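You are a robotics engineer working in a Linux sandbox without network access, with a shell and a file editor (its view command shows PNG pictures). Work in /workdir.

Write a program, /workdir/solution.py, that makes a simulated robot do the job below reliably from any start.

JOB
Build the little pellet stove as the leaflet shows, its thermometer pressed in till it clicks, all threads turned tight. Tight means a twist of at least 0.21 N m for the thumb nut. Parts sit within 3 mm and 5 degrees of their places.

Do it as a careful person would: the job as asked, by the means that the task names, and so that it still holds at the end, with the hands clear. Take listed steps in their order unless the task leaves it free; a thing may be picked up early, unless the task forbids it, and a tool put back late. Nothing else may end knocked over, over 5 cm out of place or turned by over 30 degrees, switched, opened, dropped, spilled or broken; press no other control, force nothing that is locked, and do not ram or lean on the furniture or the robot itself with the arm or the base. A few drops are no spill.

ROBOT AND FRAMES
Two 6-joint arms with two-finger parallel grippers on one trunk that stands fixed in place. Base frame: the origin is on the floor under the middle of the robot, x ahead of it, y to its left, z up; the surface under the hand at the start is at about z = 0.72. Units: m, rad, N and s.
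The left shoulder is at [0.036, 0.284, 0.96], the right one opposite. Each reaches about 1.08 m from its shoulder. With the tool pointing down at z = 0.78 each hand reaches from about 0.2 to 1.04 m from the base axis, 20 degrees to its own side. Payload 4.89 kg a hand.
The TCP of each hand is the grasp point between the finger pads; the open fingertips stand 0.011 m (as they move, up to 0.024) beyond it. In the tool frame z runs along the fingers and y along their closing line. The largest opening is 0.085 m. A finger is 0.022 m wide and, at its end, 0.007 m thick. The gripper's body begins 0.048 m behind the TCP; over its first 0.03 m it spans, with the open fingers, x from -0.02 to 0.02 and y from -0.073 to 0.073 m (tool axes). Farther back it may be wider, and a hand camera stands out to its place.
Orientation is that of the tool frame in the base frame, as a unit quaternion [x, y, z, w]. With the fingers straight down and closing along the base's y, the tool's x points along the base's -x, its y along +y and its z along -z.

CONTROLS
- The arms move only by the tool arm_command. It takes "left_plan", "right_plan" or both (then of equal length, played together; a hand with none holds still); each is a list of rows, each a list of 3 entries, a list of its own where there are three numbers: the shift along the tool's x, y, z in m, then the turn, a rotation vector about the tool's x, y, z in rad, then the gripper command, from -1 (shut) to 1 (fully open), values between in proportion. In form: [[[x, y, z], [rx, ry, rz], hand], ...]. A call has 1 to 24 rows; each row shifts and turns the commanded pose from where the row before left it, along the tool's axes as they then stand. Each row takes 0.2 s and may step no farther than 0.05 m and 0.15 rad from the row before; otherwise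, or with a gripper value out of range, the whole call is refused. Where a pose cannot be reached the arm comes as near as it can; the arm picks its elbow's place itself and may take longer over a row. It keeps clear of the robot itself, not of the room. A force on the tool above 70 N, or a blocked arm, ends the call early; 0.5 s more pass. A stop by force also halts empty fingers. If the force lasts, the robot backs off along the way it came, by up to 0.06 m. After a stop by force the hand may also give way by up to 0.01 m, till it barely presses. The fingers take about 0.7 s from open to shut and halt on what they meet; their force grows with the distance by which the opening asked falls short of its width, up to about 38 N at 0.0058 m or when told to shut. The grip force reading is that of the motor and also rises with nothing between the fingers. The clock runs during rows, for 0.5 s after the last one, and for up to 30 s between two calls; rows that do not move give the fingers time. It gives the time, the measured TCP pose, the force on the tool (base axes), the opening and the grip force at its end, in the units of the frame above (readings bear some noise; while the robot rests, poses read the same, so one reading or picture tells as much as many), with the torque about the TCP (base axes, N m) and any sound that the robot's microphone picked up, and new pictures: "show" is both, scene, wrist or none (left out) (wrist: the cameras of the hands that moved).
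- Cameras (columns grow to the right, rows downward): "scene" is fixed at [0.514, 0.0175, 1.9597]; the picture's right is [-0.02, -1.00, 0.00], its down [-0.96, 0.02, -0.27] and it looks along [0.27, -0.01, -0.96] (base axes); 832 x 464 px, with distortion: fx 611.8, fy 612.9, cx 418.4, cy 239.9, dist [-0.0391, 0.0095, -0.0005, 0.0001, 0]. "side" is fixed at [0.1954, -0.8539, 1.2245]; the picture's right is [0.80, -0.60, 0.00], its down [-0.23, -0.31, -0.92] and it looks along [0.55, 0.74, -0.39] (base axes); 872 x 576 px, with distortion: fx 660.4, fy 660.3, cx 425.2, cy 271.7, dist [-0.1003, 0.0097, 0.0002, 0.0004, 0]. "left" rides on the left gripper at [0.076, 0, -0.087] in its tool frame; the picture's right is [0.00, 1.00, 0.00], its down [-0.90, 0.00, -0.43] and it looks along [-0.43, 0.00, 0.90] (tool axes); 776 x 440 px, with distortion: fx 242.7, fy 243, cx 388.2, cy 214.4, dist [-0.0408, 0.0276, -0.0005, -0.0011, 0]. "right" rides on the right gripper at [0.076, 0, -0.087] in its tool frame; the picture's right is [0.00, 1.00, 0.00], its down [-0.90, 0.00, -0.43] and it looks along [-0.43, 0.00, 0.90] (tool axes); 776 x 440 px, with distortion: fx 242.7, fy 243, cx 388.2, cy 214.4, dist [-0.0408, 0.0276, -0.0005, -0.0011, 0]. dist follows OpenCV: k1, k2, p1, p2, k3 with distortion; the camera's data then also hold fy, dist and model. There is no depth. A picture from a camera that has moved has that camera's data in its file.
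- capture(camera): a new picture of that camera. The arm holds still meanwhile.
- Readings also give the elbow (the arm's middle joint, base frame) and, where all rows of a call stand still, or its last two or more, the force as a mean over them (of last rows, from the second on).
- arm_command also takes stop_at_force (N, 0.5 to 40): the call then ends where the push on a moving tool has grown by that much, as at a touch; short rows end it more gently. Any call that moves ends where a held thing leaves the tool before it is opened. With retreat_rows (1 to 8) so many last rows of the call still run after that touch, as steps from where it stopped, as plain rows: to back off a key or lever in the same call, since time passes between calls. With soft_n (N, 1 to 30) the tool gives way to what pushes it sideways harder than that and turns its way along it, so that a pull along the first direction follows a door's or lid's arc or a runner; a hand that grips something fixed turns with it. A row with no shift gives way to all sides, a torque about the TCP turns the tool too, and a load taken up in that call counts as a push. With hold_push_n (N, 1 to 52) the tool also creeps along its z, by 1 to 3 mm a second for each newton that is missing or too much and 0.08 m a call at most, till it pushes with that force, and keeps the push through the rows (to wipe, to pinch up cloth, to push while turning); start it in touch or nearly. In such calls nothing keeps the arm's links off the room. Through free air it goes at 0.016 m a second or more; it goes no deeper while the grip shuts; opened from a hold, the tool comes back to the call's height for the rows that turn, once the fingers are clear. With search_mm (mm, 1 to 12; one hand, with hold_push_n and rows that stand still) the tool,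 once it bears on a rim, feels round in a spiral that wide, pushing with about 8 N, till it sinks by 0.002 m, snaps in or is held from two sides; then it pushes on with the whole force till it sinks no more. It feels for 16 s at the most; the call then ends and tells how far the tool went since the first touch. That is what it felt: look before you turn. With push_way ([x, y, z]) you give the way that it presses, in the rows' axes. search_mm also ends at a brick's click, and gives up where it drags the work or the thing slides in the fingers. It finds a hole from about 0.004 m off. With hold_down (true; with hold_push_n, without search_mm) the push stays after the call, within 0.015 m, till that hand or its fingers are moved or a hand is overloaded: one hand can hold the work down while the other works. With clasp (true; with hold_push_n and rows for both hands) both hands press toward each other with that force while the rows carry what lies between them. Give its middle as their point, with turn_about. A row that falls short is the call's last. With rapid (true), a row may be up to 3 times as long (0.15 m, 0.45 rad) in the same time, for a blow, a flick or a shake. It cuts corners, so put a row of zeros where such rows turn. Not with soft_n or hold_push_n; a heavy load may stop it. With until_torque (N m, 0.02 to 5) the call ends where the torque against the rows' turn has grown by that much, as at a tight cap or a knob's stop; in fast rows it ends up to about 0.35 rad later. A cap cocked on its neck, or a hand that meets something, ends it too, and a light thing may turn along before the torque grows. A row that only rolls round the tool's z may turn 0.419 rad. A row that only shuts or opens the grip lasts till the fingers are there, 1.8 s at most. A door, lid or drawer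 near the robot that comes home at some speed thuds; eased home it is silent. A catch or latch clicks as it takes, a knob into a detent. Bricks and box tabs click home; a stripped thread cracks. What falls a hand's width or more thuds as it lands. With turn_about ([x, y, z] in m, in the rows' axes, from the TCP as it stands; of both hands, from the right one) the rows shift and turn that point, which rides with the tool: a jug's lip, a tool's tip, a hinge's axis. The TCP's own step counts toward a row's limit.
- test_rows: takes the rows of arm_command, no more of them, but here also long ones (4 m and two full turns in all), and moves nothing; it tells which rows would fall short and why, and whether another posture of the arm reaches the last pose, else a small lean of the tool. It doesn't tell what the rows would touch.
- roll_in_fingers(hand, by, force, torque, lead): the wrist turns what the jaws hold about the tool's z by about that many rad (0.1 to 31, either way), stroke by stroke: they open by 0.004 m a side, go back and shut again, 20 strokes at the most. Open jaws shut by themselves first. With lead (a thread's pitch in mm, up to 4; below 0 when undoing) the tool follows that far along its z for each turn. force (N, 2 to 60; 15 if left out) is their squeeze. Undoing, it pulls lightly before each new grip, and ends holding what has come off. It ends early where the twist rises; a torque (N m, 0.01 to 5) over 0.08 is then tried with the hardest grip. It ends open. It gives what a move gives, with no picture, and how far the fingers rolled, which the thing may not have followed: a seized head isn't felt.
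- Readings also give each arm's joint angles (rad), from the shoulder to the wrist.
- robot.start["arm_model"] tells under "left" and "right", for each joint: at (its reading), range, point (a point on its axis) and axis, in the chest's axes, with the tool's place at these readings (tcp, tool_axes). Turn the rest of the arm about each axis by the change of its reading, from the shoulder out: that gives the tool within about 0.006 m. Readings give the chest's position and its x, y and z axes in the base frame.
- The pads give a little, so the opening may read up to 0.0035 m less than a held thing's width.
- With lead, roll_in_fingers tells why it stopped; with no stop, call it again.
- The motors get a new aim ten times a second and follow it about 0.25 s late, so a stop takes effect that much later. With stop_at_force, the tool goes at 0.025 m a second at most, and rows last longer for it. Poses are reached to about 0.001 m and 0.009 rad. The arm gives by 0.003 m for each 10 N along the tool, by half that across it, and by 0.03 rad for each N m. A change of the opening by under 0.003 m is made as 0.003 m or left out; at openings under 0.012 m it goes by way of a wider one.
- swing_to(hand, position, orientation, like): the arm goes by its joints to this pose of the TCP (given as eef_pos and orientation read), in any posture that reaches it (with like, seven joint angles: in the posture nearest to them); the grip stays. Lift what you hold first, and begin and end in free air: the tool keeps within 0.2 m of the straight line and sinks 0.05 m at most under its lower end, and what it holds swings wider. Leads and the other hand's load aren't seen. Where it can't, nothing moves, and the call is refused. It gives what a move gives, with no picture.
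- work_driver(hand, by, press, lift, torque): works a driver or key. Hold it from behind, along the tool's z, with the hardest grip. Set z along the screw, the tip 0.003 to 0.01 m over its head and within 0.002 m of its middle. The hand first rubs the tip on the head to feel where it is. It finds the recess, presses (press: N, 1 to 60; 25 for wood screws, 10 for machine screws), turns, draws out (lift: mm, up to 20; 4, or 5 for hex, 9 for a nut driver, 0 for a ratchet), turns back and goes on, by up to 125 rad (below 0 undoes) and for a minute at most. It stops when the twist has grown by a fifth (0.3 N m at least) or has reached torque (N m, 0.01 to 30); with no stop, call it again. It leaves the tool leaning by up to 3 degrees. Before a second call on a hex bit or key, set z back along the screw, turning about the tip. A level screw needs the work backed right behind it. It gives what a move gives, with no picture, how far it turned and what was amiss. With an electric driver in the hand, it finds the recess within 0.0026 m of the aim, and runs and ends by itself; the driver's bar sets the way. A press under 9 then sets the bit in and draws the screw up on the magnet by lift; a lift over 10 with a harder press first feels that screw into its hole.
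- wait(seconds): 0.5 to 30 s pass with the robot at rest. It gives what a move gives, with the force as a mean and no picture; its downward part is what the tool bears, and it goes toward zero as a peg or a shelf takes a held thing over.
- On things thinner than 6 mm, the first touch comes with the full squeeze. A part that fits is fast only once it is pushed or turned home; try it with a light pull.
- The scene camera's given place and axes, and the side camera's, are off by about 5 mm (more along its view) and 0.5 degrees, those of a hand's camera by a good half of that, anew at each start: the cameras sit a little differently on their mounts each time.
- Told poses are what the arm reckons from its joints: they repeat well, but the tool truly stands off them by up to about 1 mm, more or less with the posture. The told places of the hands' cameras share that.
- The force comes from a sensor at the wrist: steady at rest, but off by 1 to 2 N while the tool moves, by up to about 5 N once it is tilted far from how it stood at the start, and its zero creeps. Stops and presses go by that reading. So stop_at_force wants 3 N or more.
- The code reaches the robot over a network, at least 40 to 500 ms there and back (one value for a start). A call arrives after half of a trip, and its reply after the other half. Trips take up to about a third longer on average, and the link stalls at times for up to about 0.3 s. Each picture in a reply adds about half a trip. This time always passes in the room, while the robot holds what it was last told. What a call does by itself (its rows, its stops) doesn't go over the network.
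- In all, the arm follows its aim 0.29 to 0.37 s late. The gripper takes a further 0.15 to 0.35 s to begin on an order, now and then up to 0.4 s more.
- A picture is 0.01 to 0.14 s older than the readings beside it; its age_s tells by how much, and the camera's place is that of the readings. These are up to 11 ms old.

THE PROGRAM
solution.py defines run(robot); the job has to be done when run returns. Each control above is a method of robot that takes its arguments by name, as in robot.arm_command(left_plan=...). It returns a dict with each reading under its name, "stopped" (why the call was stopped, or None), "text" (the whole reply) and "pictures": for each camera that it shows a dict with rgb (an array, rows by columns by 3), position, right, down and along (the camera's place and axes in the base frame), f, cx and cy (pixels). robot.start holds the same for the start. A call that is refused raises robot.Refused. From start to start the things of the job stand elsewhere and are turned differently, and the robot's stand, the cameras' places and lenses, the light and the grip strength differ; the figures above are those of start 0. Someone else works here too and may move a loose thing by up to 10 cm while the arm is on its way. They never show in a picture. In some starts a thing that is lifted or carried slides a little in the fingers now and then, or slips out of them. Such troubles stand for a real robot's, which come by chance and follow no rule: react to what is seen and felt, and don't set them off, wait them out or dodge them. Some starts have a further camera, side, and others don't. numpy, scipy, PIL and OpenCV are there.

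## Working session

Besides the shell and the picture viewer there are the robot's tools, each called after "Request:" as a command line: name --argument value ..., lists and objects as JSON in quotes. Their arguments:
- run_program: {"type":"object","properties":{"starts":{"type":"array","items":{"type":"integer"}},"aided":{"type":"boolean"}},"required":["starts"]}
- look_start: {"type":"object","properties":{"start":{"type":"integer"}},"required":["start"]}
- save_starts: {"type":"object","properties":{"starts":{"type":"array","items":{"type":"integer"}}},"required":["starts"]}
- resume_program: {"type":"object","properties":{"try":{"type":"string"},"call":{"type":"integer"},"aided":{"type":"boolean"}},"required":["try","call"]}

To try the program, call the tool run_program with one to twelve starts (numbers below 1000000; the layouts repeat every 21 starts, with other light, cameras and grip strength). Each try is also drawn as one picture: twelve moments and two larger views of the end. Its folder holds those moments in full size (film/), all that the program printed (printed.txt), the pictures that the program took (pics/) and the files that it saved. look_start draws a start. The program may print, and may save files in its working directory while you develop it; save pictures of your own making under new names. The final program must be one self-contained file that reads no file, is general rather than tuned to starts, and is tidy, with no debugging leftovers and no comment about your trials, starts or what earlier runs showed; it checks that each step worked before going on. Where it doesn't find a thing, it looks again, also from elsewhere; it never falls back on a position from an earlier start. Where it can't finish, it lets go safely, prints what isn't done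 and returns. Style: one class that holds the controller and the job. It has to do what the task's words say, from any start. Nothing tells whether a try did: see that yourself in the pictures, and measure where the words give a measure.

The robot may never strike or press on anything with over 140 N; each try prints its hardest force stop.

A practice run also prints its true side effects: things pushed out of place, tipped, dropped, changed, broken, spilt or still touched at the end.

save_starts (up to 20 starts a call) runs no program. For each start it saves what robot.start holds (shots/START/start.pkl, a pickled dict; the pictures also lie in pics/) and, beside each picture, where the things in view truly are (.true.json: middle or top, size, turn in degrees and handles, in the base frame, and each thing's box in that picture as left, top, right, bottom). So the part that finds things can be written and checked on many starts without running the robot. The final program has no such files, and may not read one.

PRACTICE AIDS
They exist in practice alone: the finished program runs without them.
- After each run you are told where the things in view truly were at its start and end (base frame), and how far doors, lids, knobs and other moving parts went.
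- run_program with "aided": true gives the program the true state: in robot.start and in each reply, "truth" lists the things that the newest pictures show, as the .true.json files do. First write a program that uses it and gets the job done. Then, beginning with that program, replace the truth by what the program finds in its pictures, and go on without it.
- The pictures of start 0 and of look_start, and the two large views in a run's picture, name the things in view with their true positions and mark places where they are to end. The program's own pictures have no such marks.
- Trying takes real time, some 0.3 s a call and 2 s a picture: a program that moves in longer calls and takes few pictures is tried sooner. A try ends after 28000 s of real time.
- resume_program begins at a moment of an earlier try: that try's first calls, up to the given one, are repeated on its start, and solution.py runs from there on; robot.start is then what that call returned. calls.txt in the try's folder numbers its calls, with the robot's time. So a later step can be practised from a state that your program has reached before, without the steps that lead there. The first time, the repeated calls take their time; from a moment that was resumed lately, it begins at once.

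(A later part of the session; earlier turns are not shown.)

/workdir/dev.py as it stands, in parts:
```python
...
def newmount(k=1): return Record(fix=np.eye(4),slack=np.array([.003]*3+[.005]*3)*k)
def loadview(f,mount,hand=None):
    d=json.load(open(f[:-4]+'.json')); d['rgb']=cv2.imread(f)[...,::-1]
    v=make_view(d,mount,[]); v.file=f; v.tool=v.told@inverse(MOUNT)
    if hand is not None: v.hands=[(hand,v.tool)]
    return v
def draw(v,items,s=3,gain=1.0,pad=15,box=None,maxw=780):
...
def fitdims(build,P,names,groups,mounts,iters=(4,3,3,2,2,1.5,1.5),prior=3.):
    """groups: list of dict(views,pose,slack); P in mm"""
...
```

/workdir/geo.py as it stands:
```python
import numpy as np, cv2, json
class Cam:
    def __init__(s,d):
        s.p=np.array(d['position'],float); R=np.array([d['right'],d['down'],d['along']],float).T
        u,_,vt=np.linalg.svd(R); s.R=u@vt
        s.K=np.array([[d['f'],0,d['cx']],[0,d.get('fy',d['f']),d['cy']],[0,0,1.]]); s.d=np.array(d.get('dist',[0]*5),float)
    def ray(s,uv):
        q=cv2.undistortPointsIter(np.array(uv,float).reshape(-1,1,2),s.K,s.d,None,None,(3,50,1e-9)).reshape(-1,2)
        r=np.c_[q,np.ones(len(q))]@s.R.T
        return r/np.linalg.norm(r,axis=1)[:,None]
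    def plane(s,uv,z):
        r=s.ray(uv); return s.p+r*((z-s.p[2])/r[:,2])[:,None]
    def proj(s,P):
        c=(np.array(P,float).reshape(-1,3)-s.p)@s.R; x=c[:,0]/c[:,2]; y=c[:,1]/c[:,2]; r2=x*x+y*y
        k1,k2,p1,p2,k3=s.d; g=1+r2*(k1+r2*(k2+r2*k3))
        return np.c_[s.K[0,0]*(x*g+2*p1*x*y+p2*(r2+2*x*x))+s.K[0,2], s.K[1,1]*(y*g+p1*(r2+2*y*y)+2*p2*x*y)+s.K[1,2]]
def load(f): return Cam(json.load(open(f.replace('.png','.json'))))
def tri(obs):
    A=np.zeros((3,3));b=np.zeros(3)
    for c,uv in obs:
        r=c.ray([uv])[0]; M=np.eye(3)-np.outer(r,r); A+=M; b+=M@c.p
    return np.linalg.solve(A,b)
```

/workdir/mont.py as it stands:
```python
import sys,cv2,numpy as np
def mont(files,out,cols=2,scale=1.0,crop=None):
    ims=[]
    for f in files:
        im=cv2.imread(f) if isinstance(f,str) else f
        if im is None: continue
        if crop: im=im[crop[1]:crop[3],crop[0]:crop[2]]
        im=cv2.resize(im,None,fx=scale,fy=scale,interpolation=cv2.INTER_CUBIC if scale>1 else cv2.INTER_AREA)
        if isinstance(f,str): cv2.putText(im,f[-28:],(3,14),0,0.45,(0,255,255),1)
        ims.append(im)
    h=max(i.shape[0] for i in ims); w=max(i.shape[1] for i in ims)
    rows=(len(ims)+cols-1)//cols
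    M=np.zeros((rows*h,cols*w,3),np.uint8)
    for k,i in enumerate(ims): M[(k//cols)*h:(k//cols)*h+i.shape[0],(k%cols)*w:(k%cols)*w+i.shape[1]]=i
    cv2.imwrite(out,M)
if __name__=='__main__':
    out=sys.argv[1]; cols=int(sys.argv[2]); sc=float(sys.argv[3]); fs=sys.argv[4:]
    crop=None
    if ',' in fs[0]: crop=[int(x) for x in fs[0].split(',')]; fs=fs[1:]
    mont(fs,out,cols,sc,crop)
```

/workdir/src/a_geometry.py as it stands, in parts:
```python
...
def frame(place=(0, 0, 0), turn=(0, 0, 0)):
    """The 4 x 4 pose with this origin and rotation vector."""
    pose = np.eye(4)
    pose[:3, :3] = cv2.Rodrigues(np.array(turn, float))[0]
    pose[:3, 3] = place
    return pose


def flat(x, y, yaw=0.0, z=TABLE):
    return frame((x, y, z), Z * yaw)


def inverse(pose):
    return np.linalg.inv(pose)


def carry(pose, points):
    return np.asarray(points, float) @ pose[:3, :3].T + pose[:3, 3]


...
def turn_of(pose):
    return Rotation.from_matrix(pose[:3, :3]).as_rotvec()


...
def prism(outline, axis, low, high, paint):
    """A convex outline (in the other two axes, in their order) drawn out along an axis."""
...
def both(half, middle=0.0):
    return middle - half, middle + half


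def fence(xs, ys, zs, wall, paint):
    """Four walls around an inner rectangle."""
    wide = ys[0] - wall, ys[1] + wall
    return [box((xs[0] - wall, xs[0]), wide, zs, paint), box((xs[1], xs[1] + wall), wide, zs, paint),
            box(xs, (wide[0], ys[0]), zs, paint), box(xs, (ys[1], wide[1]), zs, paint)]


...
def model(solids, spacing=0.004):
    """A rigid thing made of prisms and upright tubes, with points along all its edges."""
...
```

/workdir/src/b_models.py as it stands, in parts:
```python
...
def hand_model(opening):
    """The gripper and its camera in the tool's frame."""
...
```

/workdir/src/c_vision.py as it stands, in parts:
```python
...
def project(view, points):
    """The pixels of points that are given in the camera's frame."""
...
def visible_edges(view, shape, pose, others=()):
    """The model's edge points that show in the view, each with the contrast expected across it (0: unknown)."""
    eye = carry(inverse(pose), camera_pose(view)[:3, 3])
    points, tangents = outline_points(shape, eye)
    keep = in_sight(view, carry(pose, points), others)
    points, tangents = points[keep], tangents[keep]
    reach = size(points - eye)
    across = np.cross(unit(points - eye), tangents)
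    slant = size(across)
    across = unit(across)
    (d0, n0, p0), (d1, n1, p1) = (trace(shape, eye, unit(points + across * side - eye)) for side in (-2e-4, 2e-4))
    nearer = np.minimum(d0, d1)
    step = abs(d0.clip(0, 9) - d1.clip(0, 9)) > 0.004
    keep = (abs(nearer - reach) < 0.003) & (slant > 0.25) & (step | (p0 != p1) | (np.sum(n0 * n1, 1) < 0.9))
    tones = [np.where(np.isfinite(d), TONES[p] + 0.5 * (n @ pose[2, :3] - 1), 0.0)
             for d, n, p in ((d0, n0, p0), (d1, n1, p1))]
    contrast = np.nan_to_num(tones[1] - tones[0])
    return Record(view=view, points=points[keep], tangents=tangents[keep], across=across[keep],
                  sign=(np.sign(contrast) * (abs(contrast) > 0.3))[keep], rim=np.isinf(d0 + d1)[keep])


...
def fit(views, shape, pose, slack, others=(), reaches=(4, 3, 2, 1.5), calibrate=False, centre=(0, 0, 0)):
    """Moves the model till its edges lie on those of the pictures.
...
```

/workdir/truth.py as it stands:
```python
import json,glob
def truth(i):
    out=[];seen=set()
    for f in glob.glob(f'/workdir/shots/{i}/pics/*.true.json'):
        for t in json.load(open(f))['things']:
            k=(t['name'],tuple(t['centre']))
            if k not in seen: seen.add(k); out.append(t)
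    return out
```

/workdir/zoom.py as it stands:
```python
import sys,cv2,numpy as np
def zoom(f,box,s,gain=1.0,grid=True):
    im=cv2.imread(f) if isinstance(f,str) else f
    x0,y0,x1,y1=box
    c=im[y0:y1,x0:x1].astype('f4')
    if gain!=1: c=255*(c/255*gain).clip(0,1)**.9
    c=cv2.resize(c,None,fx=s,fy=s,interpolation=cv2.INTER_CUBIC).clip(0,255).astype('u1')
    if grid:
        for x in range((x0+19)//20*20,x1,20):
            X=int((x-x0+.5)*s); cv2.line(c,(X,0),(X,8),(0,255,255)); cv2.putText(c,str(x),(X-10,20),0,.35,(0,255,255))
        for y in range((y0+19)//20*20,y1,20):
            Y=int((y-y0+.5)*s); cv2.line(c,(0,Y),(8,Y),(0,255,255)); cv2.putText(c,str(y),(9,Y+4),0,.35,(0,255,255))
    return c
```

View /workdir/tmp/a.png

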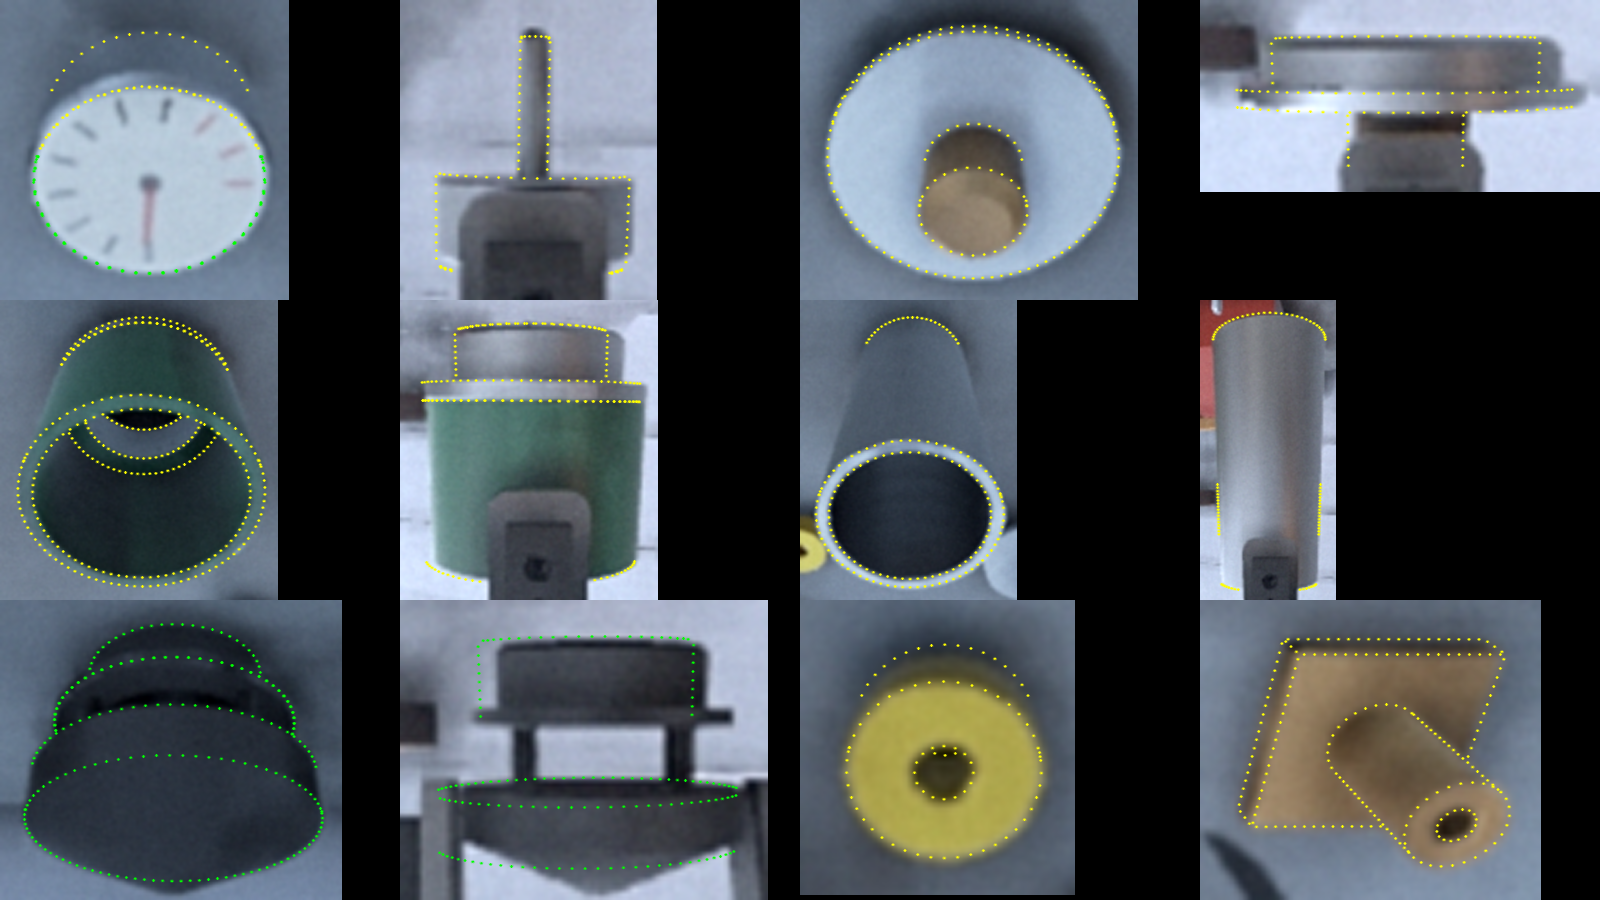

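```bash
cd /workdir; sed -i 's/keep = (abs(nearer - reach) < 0.003)/keep = (nearer - reach < 0.003) \& (reach - nearer < 0.0045)/' src/c_vision.py; cat > tmp/m_plates.py <<'E'
import sys; sys.path.insert(0,'/workdir'); sys.path.insert(0,'/workdir/tmp')
from dev import *
mL,mR=pickle.load(open('/workdir/tmp/m17.pkl','rb'))
R5='/workdir/runs/005_start17/pics/%03d_%s.png'
def L(k,h='right',w=.085): return loadview(R5%(k,h),mL if h=='left' else mR,hand_model(w))
def N(P): return Record(**{k:v*MM for k,v in P.items()})
V=[L(k) for k in(148,154,159,163)]+[L(6,'left'),L(47,'left')]
from geo import load,tri
def T(obs): return tri([(load(R5%(k,'right')),np.array(uv)/1.1+(150,0)) for k,uv in obs])
F=flat(.8935,-.209,np.radians(-6),.7255)
for n,o in dict(h1=[(148,(226,200)),(154,(761-528,202))],h2=[(148,(302,204)),(154,(822-528,203))],h3=[(148,(226,222)),(154,(761-528,231))],top=[(148,(153,225)),(154,(706-528,236))],top2=[(148,(368,246)),(154,(868-528,240))],g1=[(148,(144,120)),(154,(671-528,138))],g2=[(148,(392,147)),(154,(916-528,155))]).items(): print(n,carry(inverse(F),T(o))*1e3)
def front(P): p=N(P); return model([prism([(-.108,0),(.108,0),(.108,p.zs),(p.tw,.1),(-p.tw,.1),(-.108,p.zs)],0,-.0015,.0015,SHEET),box((p.hx,-.0015),both(p.hw),(p.h0,p.h1),WOOD)])
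def guard(P): return model([box(both(.0015),both(.09),(0,.052),SHEET)])
def rack(P): p=N(P); return model([box(both(.045),both(.07),(0,p.z0),WOOD)]+[box(sorted((s*a,s*b)),both(.07),(p.z0,.024),WOOD) for s in(-1,1) for a,b in((p.a,p.b),(p.c,p.d))])
def grate(P): p=N(P); return model([box(both(.028-p.w),both(.065-p.w),(0,p.f),IRON)]+fence(both(.028-p.w),both(.065-p.w),(0,.036),p.w,IRON))
PF=dict(zs=55,tw=68,hx=-17.5,hw=25,h0=72,h1=88); PR=dict(z0=6,a=15,b=23,c=27,d=35); PG=dict(w=2.5,f=3)
gF=dict(views=V,pose=F@frame(turn=(0,-.0,0)),slack=[.005,.005,.002,0,.08,.05])
gG=dict(views=V,pose=flat(.834,-.203,np.radians(-6),.726),slack=[.005,.005,.001,0,.08,.05])
gG['pose'],s=fit(V,guard({}),gG['pose'],gG['slack'],reaches=(6,5,4,3,2,1.5)); print('guard',gG['pose'][:3,3],np.degrees(turn_of(gG['pose'])),s)
gR=dict(views=V,pose=flat(.867,-.206,np.radians(-6)),slack=[.002,.002,0,0,0,.02])
gF['others']=[(guard({}),gG['pose']),(rack(PR),gR['pose'])]
gF['pose'],s=fit(V,front(PF),gF['pose'],gF['slack'],gF['others'],reaches=(8,6,5,4,3,2,1.5))
PF=fitdims(front,PF,list(PF),[gF],[],iters=(6,5,4,3,2,1.5))
gR['others']=[(guard({}),gG['pose']),(front(PF),gF['pose'])]
print('in rack',carry(inverse(gR['pose']),[gG['pose'][:3,3],gF['pose'][:3,3]])*1e3)
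PR.update(a=23,b=31,c=35,d=43)
PR=fitdims(rack,PR,list(PR),[gR],[],iters=(6,5,4,3,2,1.5))
gA=dict(views=[L(k) for k in(170,176,182)],pose=flat(.635,-.46,np.radians(71)),slack=[.005,.005,0,0,0,.05])
PG=fitdims(grate,PG,list(PG),[gA],[])
I=[(guard({}),gG['pose']),(front(PF),gF['pose']),(rack(PR),gR['pose'])]
mont([draw(V[k],I[:2] if k else I,s=3,gain=1.2,pad=8) for k in(0,1,2)]+[draw(gA['views'][0],[(grate(PG),gA['pose'])],gain=1.4,pad=8)],'/workdir/tmp/a.png',2)
E
python3 tmp/m_plates.py
```

```text
h1 [-14.7416 -22.2026  72.7027]
h2 [-17.0199  29.7181  71.8765]
h3 [ -7.7646 -20.1336  95.5933]
top [ -2.8458 -64.3844  99.7761]
top2 [-1.1605 72.6112 96.9986]
g1 [-59.5888 -84.0727  52.6408]
g2 [-60.4266  92.0002  52.4551]
guard [ 0.8361 -0.2025  0.7256] [-0.1667 -3.1816 -5.857 ] 0.6401836837211299
n 1144 share 0.741 mad 0.348
zs=54.98, tw=68.29, hx=-16.65, hw=24.52, h0=73.90, h1=93.53
pose [ 0.8979 -0.208   0.7251] [-0.21 -3.99 -5.96]
in rack [[-31.0593   0.2912   5.6335]
 [ 30.9367   1.2143   5.0644]]
n 1555 share 0.659 mad 0.404
z0=6.23, a=19.53, b=31.11, c=33.93, d=41.66
pose [ 0.8672 -0.2055  0.72  ] [ 0.   -0.   -5.85]
n 824 share 0.443 mad 0.553
w=3.03, f=1.89
pose [ 0.6343 -0.4583  0.72  ] [ 0.   -0.   70.62]
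```

View /workdir/tmp/a.png

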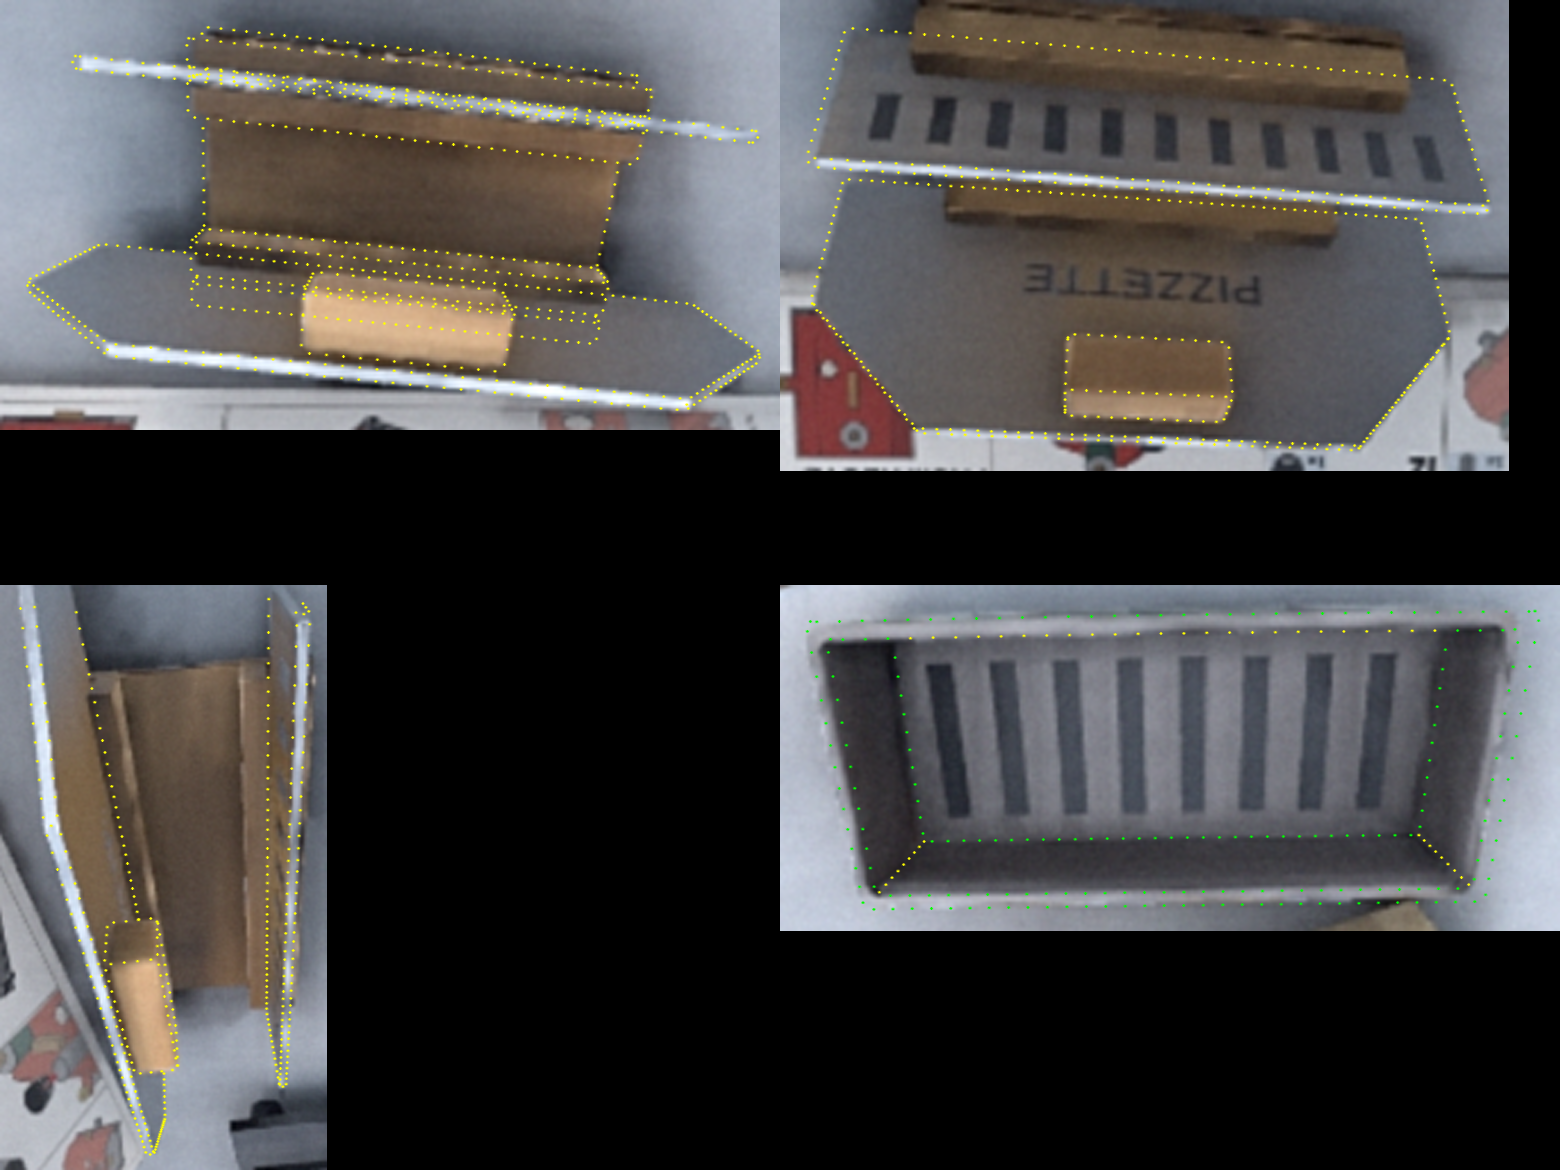

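```bash
cd /workdir; cat >> truth.py <<'E'
import numpy as np
STAND={12:None,15:(.807,.3),17:(.607,.25)}
def stand(i):
    i%=21
    for t in truth(i):
        if t['name']=='thermometer block': return (*t['centre'][:2],np.radians(t['yaw']+90))
    for j in(i+21,i+42,i+63):
        for t in truth(j):
            if t['name']=='thermometer block': return (*t['centre'][:2],np.radians(t['yaw']+90))
    return (*STAND[i],0.)
E
cat > tmp/room.py <<'E'
import sys; sys.path.insert(0,'/workdir')
from dev import *
from truth import *
print(stand(12))
acc=[]
gx,gy=np.meshgrid(np.arange(.85,-.6,-.003),np.arange(.75,-1.15,-.003),indexing='ij')
for i in range(21):
    v=loadview(f'/workdir/shots/{i}/pics/000_scene.png',newmount()); S=flat(*stand(i))
    P=carry(inverse(v.told)@S,np.c_[gx.ravel(),gy.ravel(),0*gx.ravel()]); px=project(v,P).reshape(*gx.shape,2)
    im=cv2.remap(v.image-12,px.astype('f4'),None,1,borderValue=(np.nan,)*3); acc.append(im)
M=np.nan_to_num(np.nanmedian(acc,0))[...,::-1].astype('u1'); M=np.ascontiguousarray(cv2.resize(M,None,fx=2,fy=2))
for x in np.arange(-.5,.81,.1): r=int((.85-x)/.0015); cv2.line(M,(0,r),(12,r),(0,255,255)); cv2.putText(M,'%.1f'%x,(14,r+4),0,.4,(0,255,255))
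for y in np.arange(-1.1,.71,.1): r=int((.75-y)/.0015); cv2.line(M,(r,0),(r,12),(0,255,255)); cv2.putText(M,'%.1f'%y,(r-10,24),0,.4,(0,255,255))
cv2.imwrite('/workdir/tmp/a.png',M)
E
python3 tmp/room.py 2>&1 | grep -v Warn
```

```text
Traceback (most recent call last):
  File "/workdir/tmp/room.py", line 4, in <module>
    print(stand(12))
          ~~~~~^^^^
  File "/workdir/truth.py", line 18, in stand
    return (*STAND[i],0.)
           ^^^^^^^^^^^^^^
TypeError: Value after * must be an iterable, not NoneType
```

View /workdir/tmp/a.png

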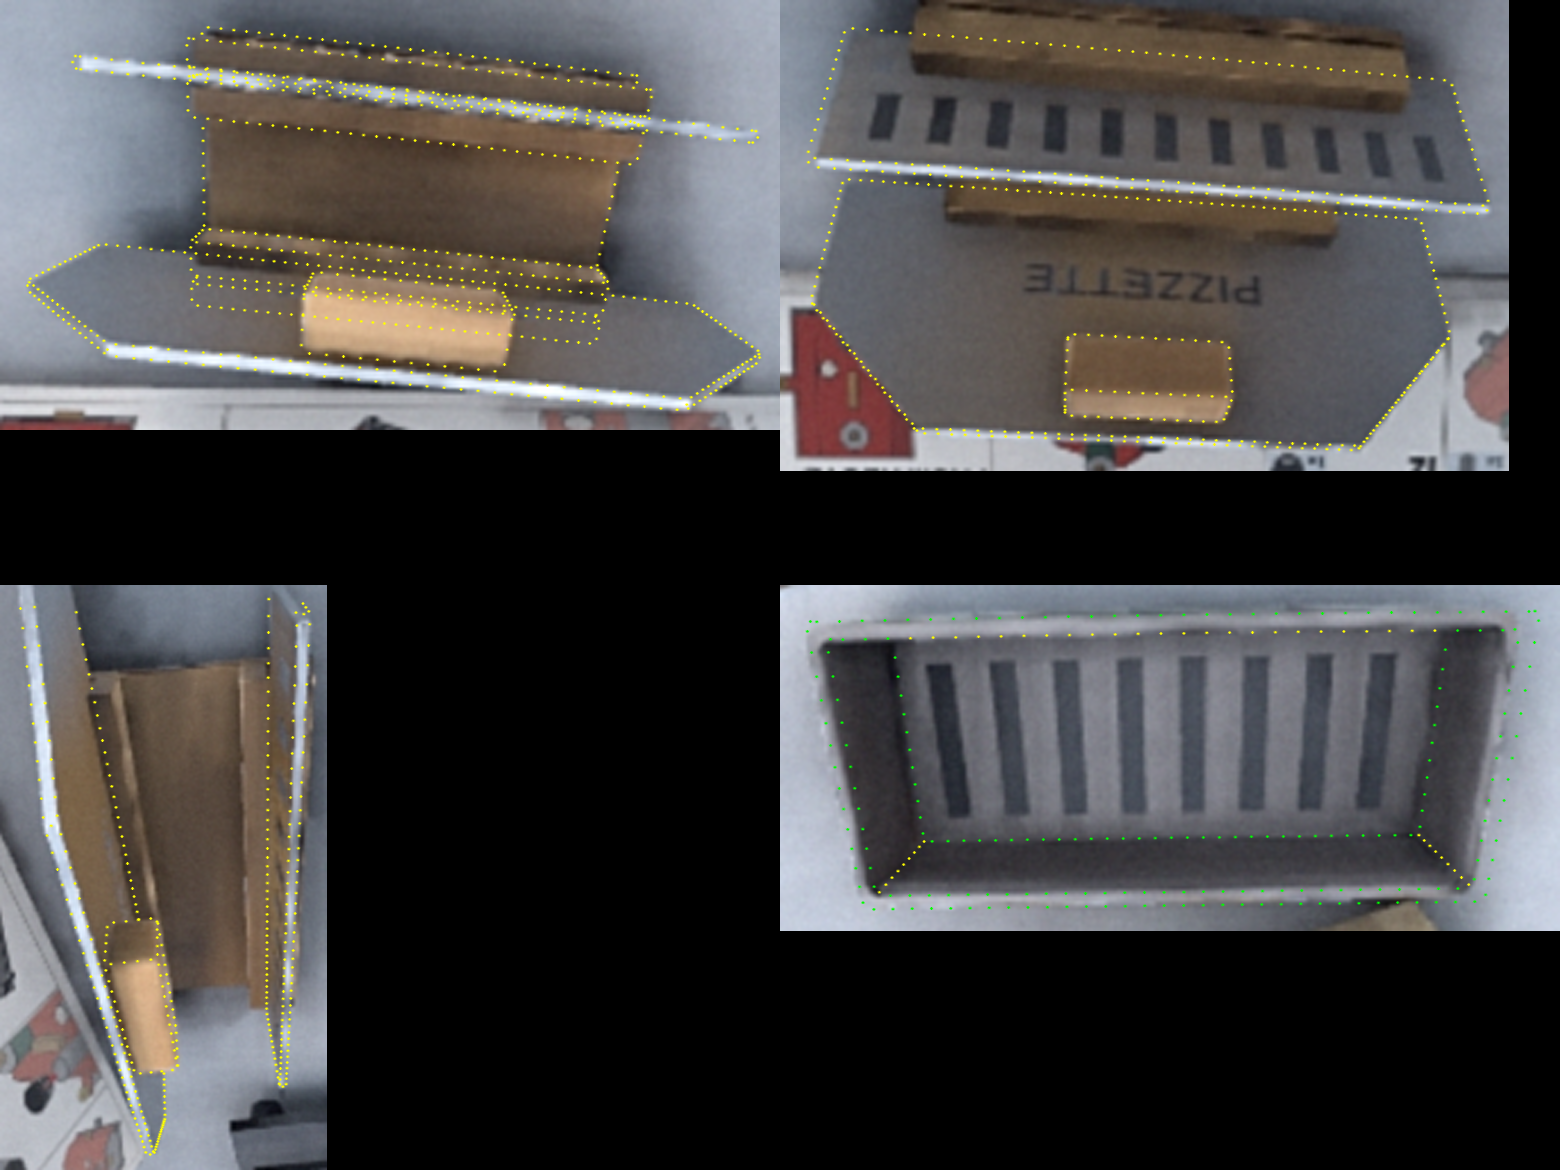

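```bash
cd /workdir; sed -i 's/print(stand(12))//; s/for i in range(21):/for i in set(range(21))-{12}:/' tmp/room.py; python3 tmp/room.py 2>&1 | grep -v Warn
```

```text
(no output)
```

View /workdir/tmp/a.png

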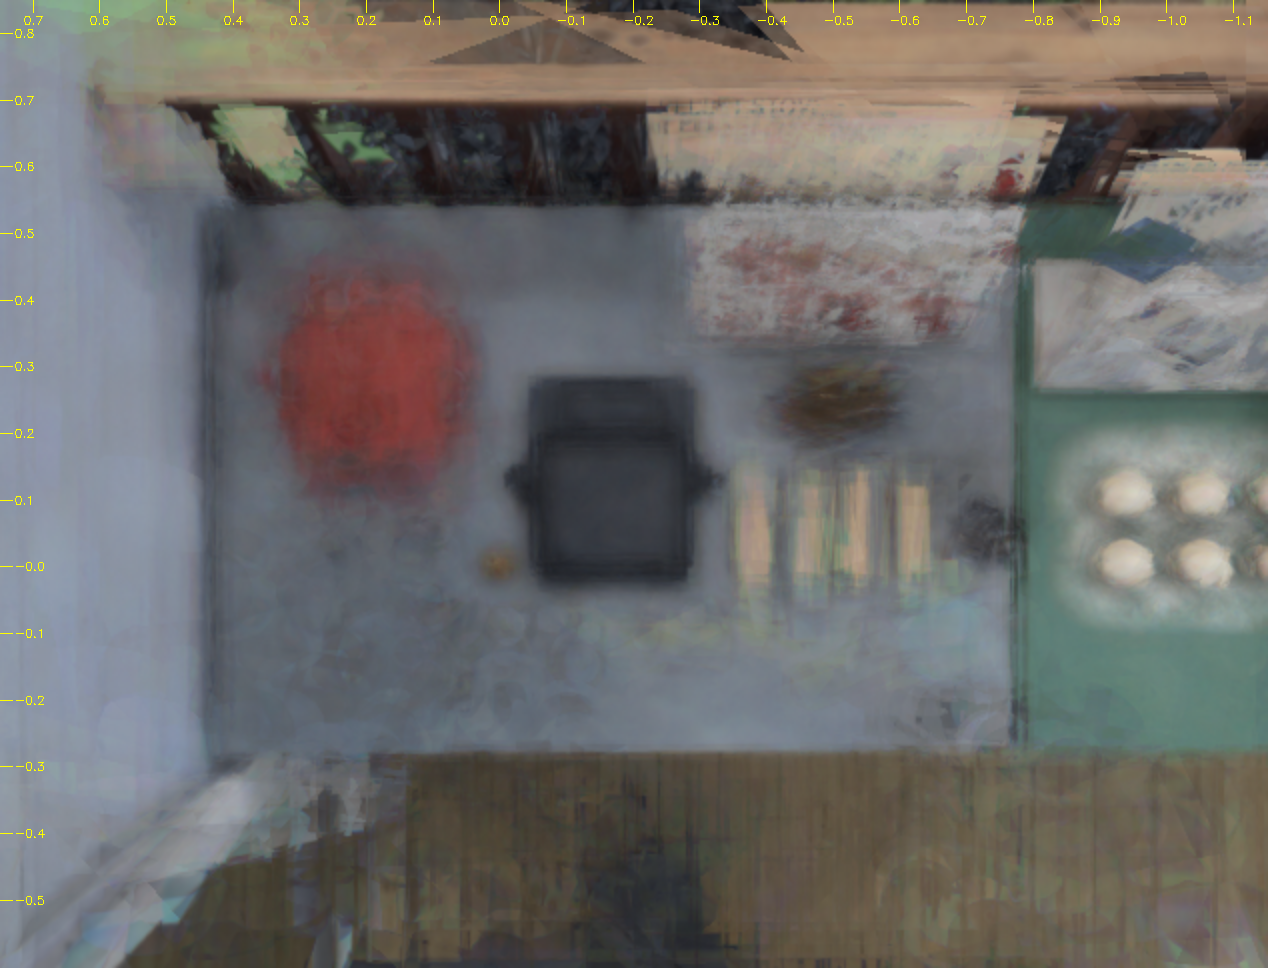

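```bash
cd /workdir && ls && ls src tmp runs && cat src/a_geometry.py src/b_models.py
```

```text
base0.py
dev.py
geo.py
mont.py
pics
runs
shots
solution.py
src
start0
tmp
truth.py
zoom.py
runs:
002_start12
004_start0
005_start17
006_start17
007_start17

src:
a_geometry.py
b_models.py
c_vision.py

tmp:
a.png
b.png
base.pkl
hood.pkl
m17.pkl
m_base.py
m_hood.py
m_plates.py
m_small.py
reach.py
room.py
tri1.py
"""Builds the little pellet stove: finds the parts by fitting solid models to pictures, then seats them by feel."""
from types import SimpleNamespace as Record

import cv2
import numpy as np
from scipy.spatial.transform import Rotation

X, Y, Z = np.eye(3)
TABLE = 0.72


# ---------------------------------------------------------------- frames

def frame(place=(0, 0, 0), turn=(0, 0, 0)):
    """The 4 x 4 pose with this origin and rotation vector."""
    pose = np.eye(4)
    pose[:3, :3] = cv2.Rodrigues(np.array(turn, float))[0]
    pose[:3, 3] = place
    return pose


def flat(x, y, yaw=0.0, z=TABLE):
    return frame((x, y, z), Z * yaw)


def inverse(pose):
    return np.linalg.inv(pose)


def carry(pose, points):
    return np.asarray(points, float) @ pose[:3, :3].T + pose[:3, 3]


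def shifted(pose, by):
    return frame(by) @ pose


def turn_of(pose):
    return Rotation.from_matrix(pose[:3, :3]).as_rotvec()


def yaw_of(pose):
    return np.arctan2(pose[1, 0] - pose[0, 1], pose[0, 0] + pose[1, 1])


def lean_of(pose):
    return np.arccos(min(1.0, abs(pose[2, 2])))


def size(vector):
    return np.linalg.norm(vector, axis=-1)


def unit(vector):
    return vector / np.maximum(size(vector), 1e-12)[..., None]


def apart(a, b):
    """The distance between two poses, seen from above."""
    return size(a[:2, 3] - b[:2, 3])


def between(a, b, share):
    """The pose this share of the way from a to b."""
    pose = a @ frame(turn=turn_of(inverse(a) @ b) * share)
    pose[:3, 3] = a[:3, 3] + (b[:3, 3] - a[:3, 3]) * share
    return pose


# ---------------------------------------------------------------- solids

def prism(outline, axis, low, high, paint):
    """A convex outline (in the other two axes, in their order) drawn out along an axis."""
    outline = np.array(outline, float)
    ends = [np.insert(outline, axis, level, axis=1) for level in (low, high)]
    along = np.eye(3)[axis]
    normals = unit(np.cross(np.roll(ends[0], -1, 0) - ends[0], along))
    normals *= np.sign(np.sum(normals * (ends[0] - ends[0].mean(0)), 1))[:, None]
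    planes = np.vstack([np.c_[normals, np.sum(normals * ends[0], 1)], [*-along, -low], [*along, high]])
    edges = [np.stack(pair, 1) for pair in (ends, *((end, np.roll(end, 1, 0)) for end in ends))]
    return Record(planes=planes, edges=np.vstack(edges), paint=paint)


def box(xs, ys, zs, paint):
    return prism([(xs[0], ys[0]), (xs[1], ys[0]), (xs[1], ys[1]), (xs[0], ys[1])], 2, *zs, paint)


def both(half, middle=0.0):
    return middle - half, middle + half


def fence(xs, ys, zs, wall, paint):
    """Four walls around an inner rectangle."""
    wide = ys[0] - wall, ys[1] + wall
    return [box((xs[0] - wall, xs[0]), wide, zs, paint), box((xs[1], xs[1] + wall), wide, zs, paint),
            box(xs, (wide[0], ys[0]), zs, paint), box(xs, (ys[1], wide[1]), zs, paint)]


def tube(radius, zs, paint, bore=0.0, at=(0, 0)):
    return Record(radius=radius, bore=bore, zs=zs, at=np.array(at, float), paint=paint)


def model(solids, spacing=0.004):
    """A rigid thing made of prisms and upright tubes, with points along all its edges."""
    prisms = [s for s in solids if hasattr(s, 'planes')]
    tubes = [s for s in solids if hasattr(s, 'bore')]
    points, tangents = [], []
    for a, b in (edge for s in prisms for edge in s.edges):
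        count = max(1, round(size(b - a) / spacing))
        points.append(a + np.outer((np.arange(count) + 0.5) / count, b - a))
        tangents.append(np.tile(unit(b - a), (count, 1)))
    for s in tubes:
        for radius in filter(None, (s.radius, s.bore)):
            angles = np.linspace(0, 2 * np.pi, max(16, round(2 * np.pi * radius / spacing)), endpoint=False)
            ring = np.c_[np.cos(angles), np.sin(angles), 0 * angles]
            points += [radius * ring + (*s.at, z) for z in s.zs]
            tangents += [np.cross(Z, ring)] * 2
    most = max((len(s.planes) for s in prisms), default=1)
    planes = np.array([np.resize(s.planes, (most, 4)) for s in prisms]).reshape(-1, most, 4)
    points = np.vstack(points)
    return Record(planes=planes, tubes=tubes, paints=np.array([s.paint for s in prisms + tubes]), points=points,
                  tangents=np.vstack(tangents), spacing=spacing, low=points.min(0), high=points.max(0))


def trace(shape, eye, rays):
    """For each ray the depth, normal and paint of the first surface that it meets."""
    depths, normals = [], []
    if len(shape.planes):
        slope = np.einsum('spk,nk->snp', shape.planes[..., :3], rays)
        slope[abs(slope) < 1e-9] = 1e-9
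        cuts = (shape.planes[..., 3] - shape.planes[..., :3] @ eye)[:, None] / slope
        entries = np.where(slope < 0, cuts, -np.inf)
        entry = entries.max(2)
        hit = (entry < np.where(slope > 0, cuts, np.inf).min(2)) & (entry > 0)
        depths += list(np.where(hit, entry, np.inf))
        normals += [planes[face, :3] for planes, face in zip(shape.planes, entries.argmax(2))]
    climb = np.where(abs(rays[:, 2]) < 1e-9, 1e-9, rays[:, 2])
    square = np.sum(rays[:, :2] ** 2, 1) + 1e-12
    for s in shape.tubes:
        off = eye[:2] - s.at
        middle = -(rays[:, :2] @ off) / square
        outer, inner = (middle ** 2 - (off @ off - r * r) / square for r in (s.radius, s.bore))
        half, hollow = np.sqrt(outer.clip(0)), np.sqrt(inner.clip(0))
        first, last = np.sort([(z - eye[2]) / climb for z in s.zs], 0)
        entry = np.maximum(first, middle - half)
        inside = abs(entry - middle) < hollow
        entry = np.where(inside, middle + hollow, entry)
        depths.append(np.where((entry < np.minimum(last, middle + half)) & (entry > 0), entry, np.inf))
        side = unit(np.c_[off + rays[:, :2] * entry[:, None], 0 * entry]) * np.where(inside, -1, 1)[:, None]
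        normals.append(np.where((entry == first)[:, None], -np.sign(climb)[:, None] * Z, side))
    nearest, each = np.argmin(depths, 0), np.arange(len(rays))
    return np.array(depths)[nearest, each], np.array(normals)[nearest, each], shape.paints[nearest]


def distance(shape, points):
    """How far each point is from the model (a little short near corners, below zero inside)."""
    gaps = [np.full(len(points), np.inf)]
    if len(shape.planes):
        gaps.append((shape.planes[..., :3] @ points.T - shape.planes[..., 3:]).max(1).min(0))
    for s in shape.tubes:
        radial = size(points[:, :2] - s.at)
        gaps.append(np.max([radial - s.radius, s.bore - radial if s.bore else radial - s.radius,
                            s.zs[0] - points[:, 2], points[:, 2] - s.zs[1]], 0))
    return np.min(gaps, 0)


def outline_points(shape, eye):
    """The model's edge points and their tangents, with the tubes' outlines as seen from the eye."""
    points, tangents = [shape.points], [shape.tangents]
    for s in shape.tubes:
        way = eye[:2] - s.at
        count = int((s.zs[1] - s.zs[0]) / shape.spacing * 1.5)
        if size(way) > s.radius and count:
            spread = np.arccos(s.radius / size(way))
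            levels = np.interp(np.arange(count) + 0.5, (0, count), s.zs)
            for angle in np.arctan2(way[1], way[0]) + np.array([-spread, spread]):
                foot = s.at + s.radius * np.array([np.cos(angle), np.sin(angle)])
                points.append(np.c_[np.tile(foot, (count, 1)), levels])
                tangents.append(np.tile(Z, (count, 1)))
    return np.vstack(points), np.vstack(tangents)


# ---------------------------------------------------------------- the parts

IRON, BLACK, STEEL, RED, WOOD, CLAY, BRASS, GREEN, WHITE, SHEET = range(10)
TONES = np.array([-0.7, -1.8, np.nan, np.nan, np.nan, 0.7, np.nan, np.nan, 0.8, np.nan])
FAINT = 0.025
MM = 0.001


def hand_model(opening):
    """The gripper and its camera in the tool's frame."""
    pad, tip = opening / 2, fingertip(opening)
    solids = [tube(0.044, (-0.25, -0.075), BLACK), box(both(0.02), both(0.04), (-0.08, -0.05), BLACK)]
    for side in (-1, 1):
        finger = [(pad, tip), (pad + 0.007, tip), (pad + 0.017, tip - 0.028), (pad + 0.033, tip - 0.05), (pad, tip - 0.05)]
        links = [(pad + 0.014, tip - 0.036), (pad + 0.034, tip - 0.048), (0.07, -0.078), (0.045, -0.092), (0.004, -0.078),
                 (pad, tip - 0.042)]
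        solids += [prism(np.multiply(outline, (side, 1)), 0, *both(half), BLACK)
                   for outline, half in ((finger, 0.0115), (links, 0.02))]
    return model(solids, 0.008)


def fingertip(opening):
    """How far the fingertips stand beyond the TCP."""
    return np.sqrt(0.0575 ** 2 - (opening / 2 - 0.0057) ** 2) - 0.033
```

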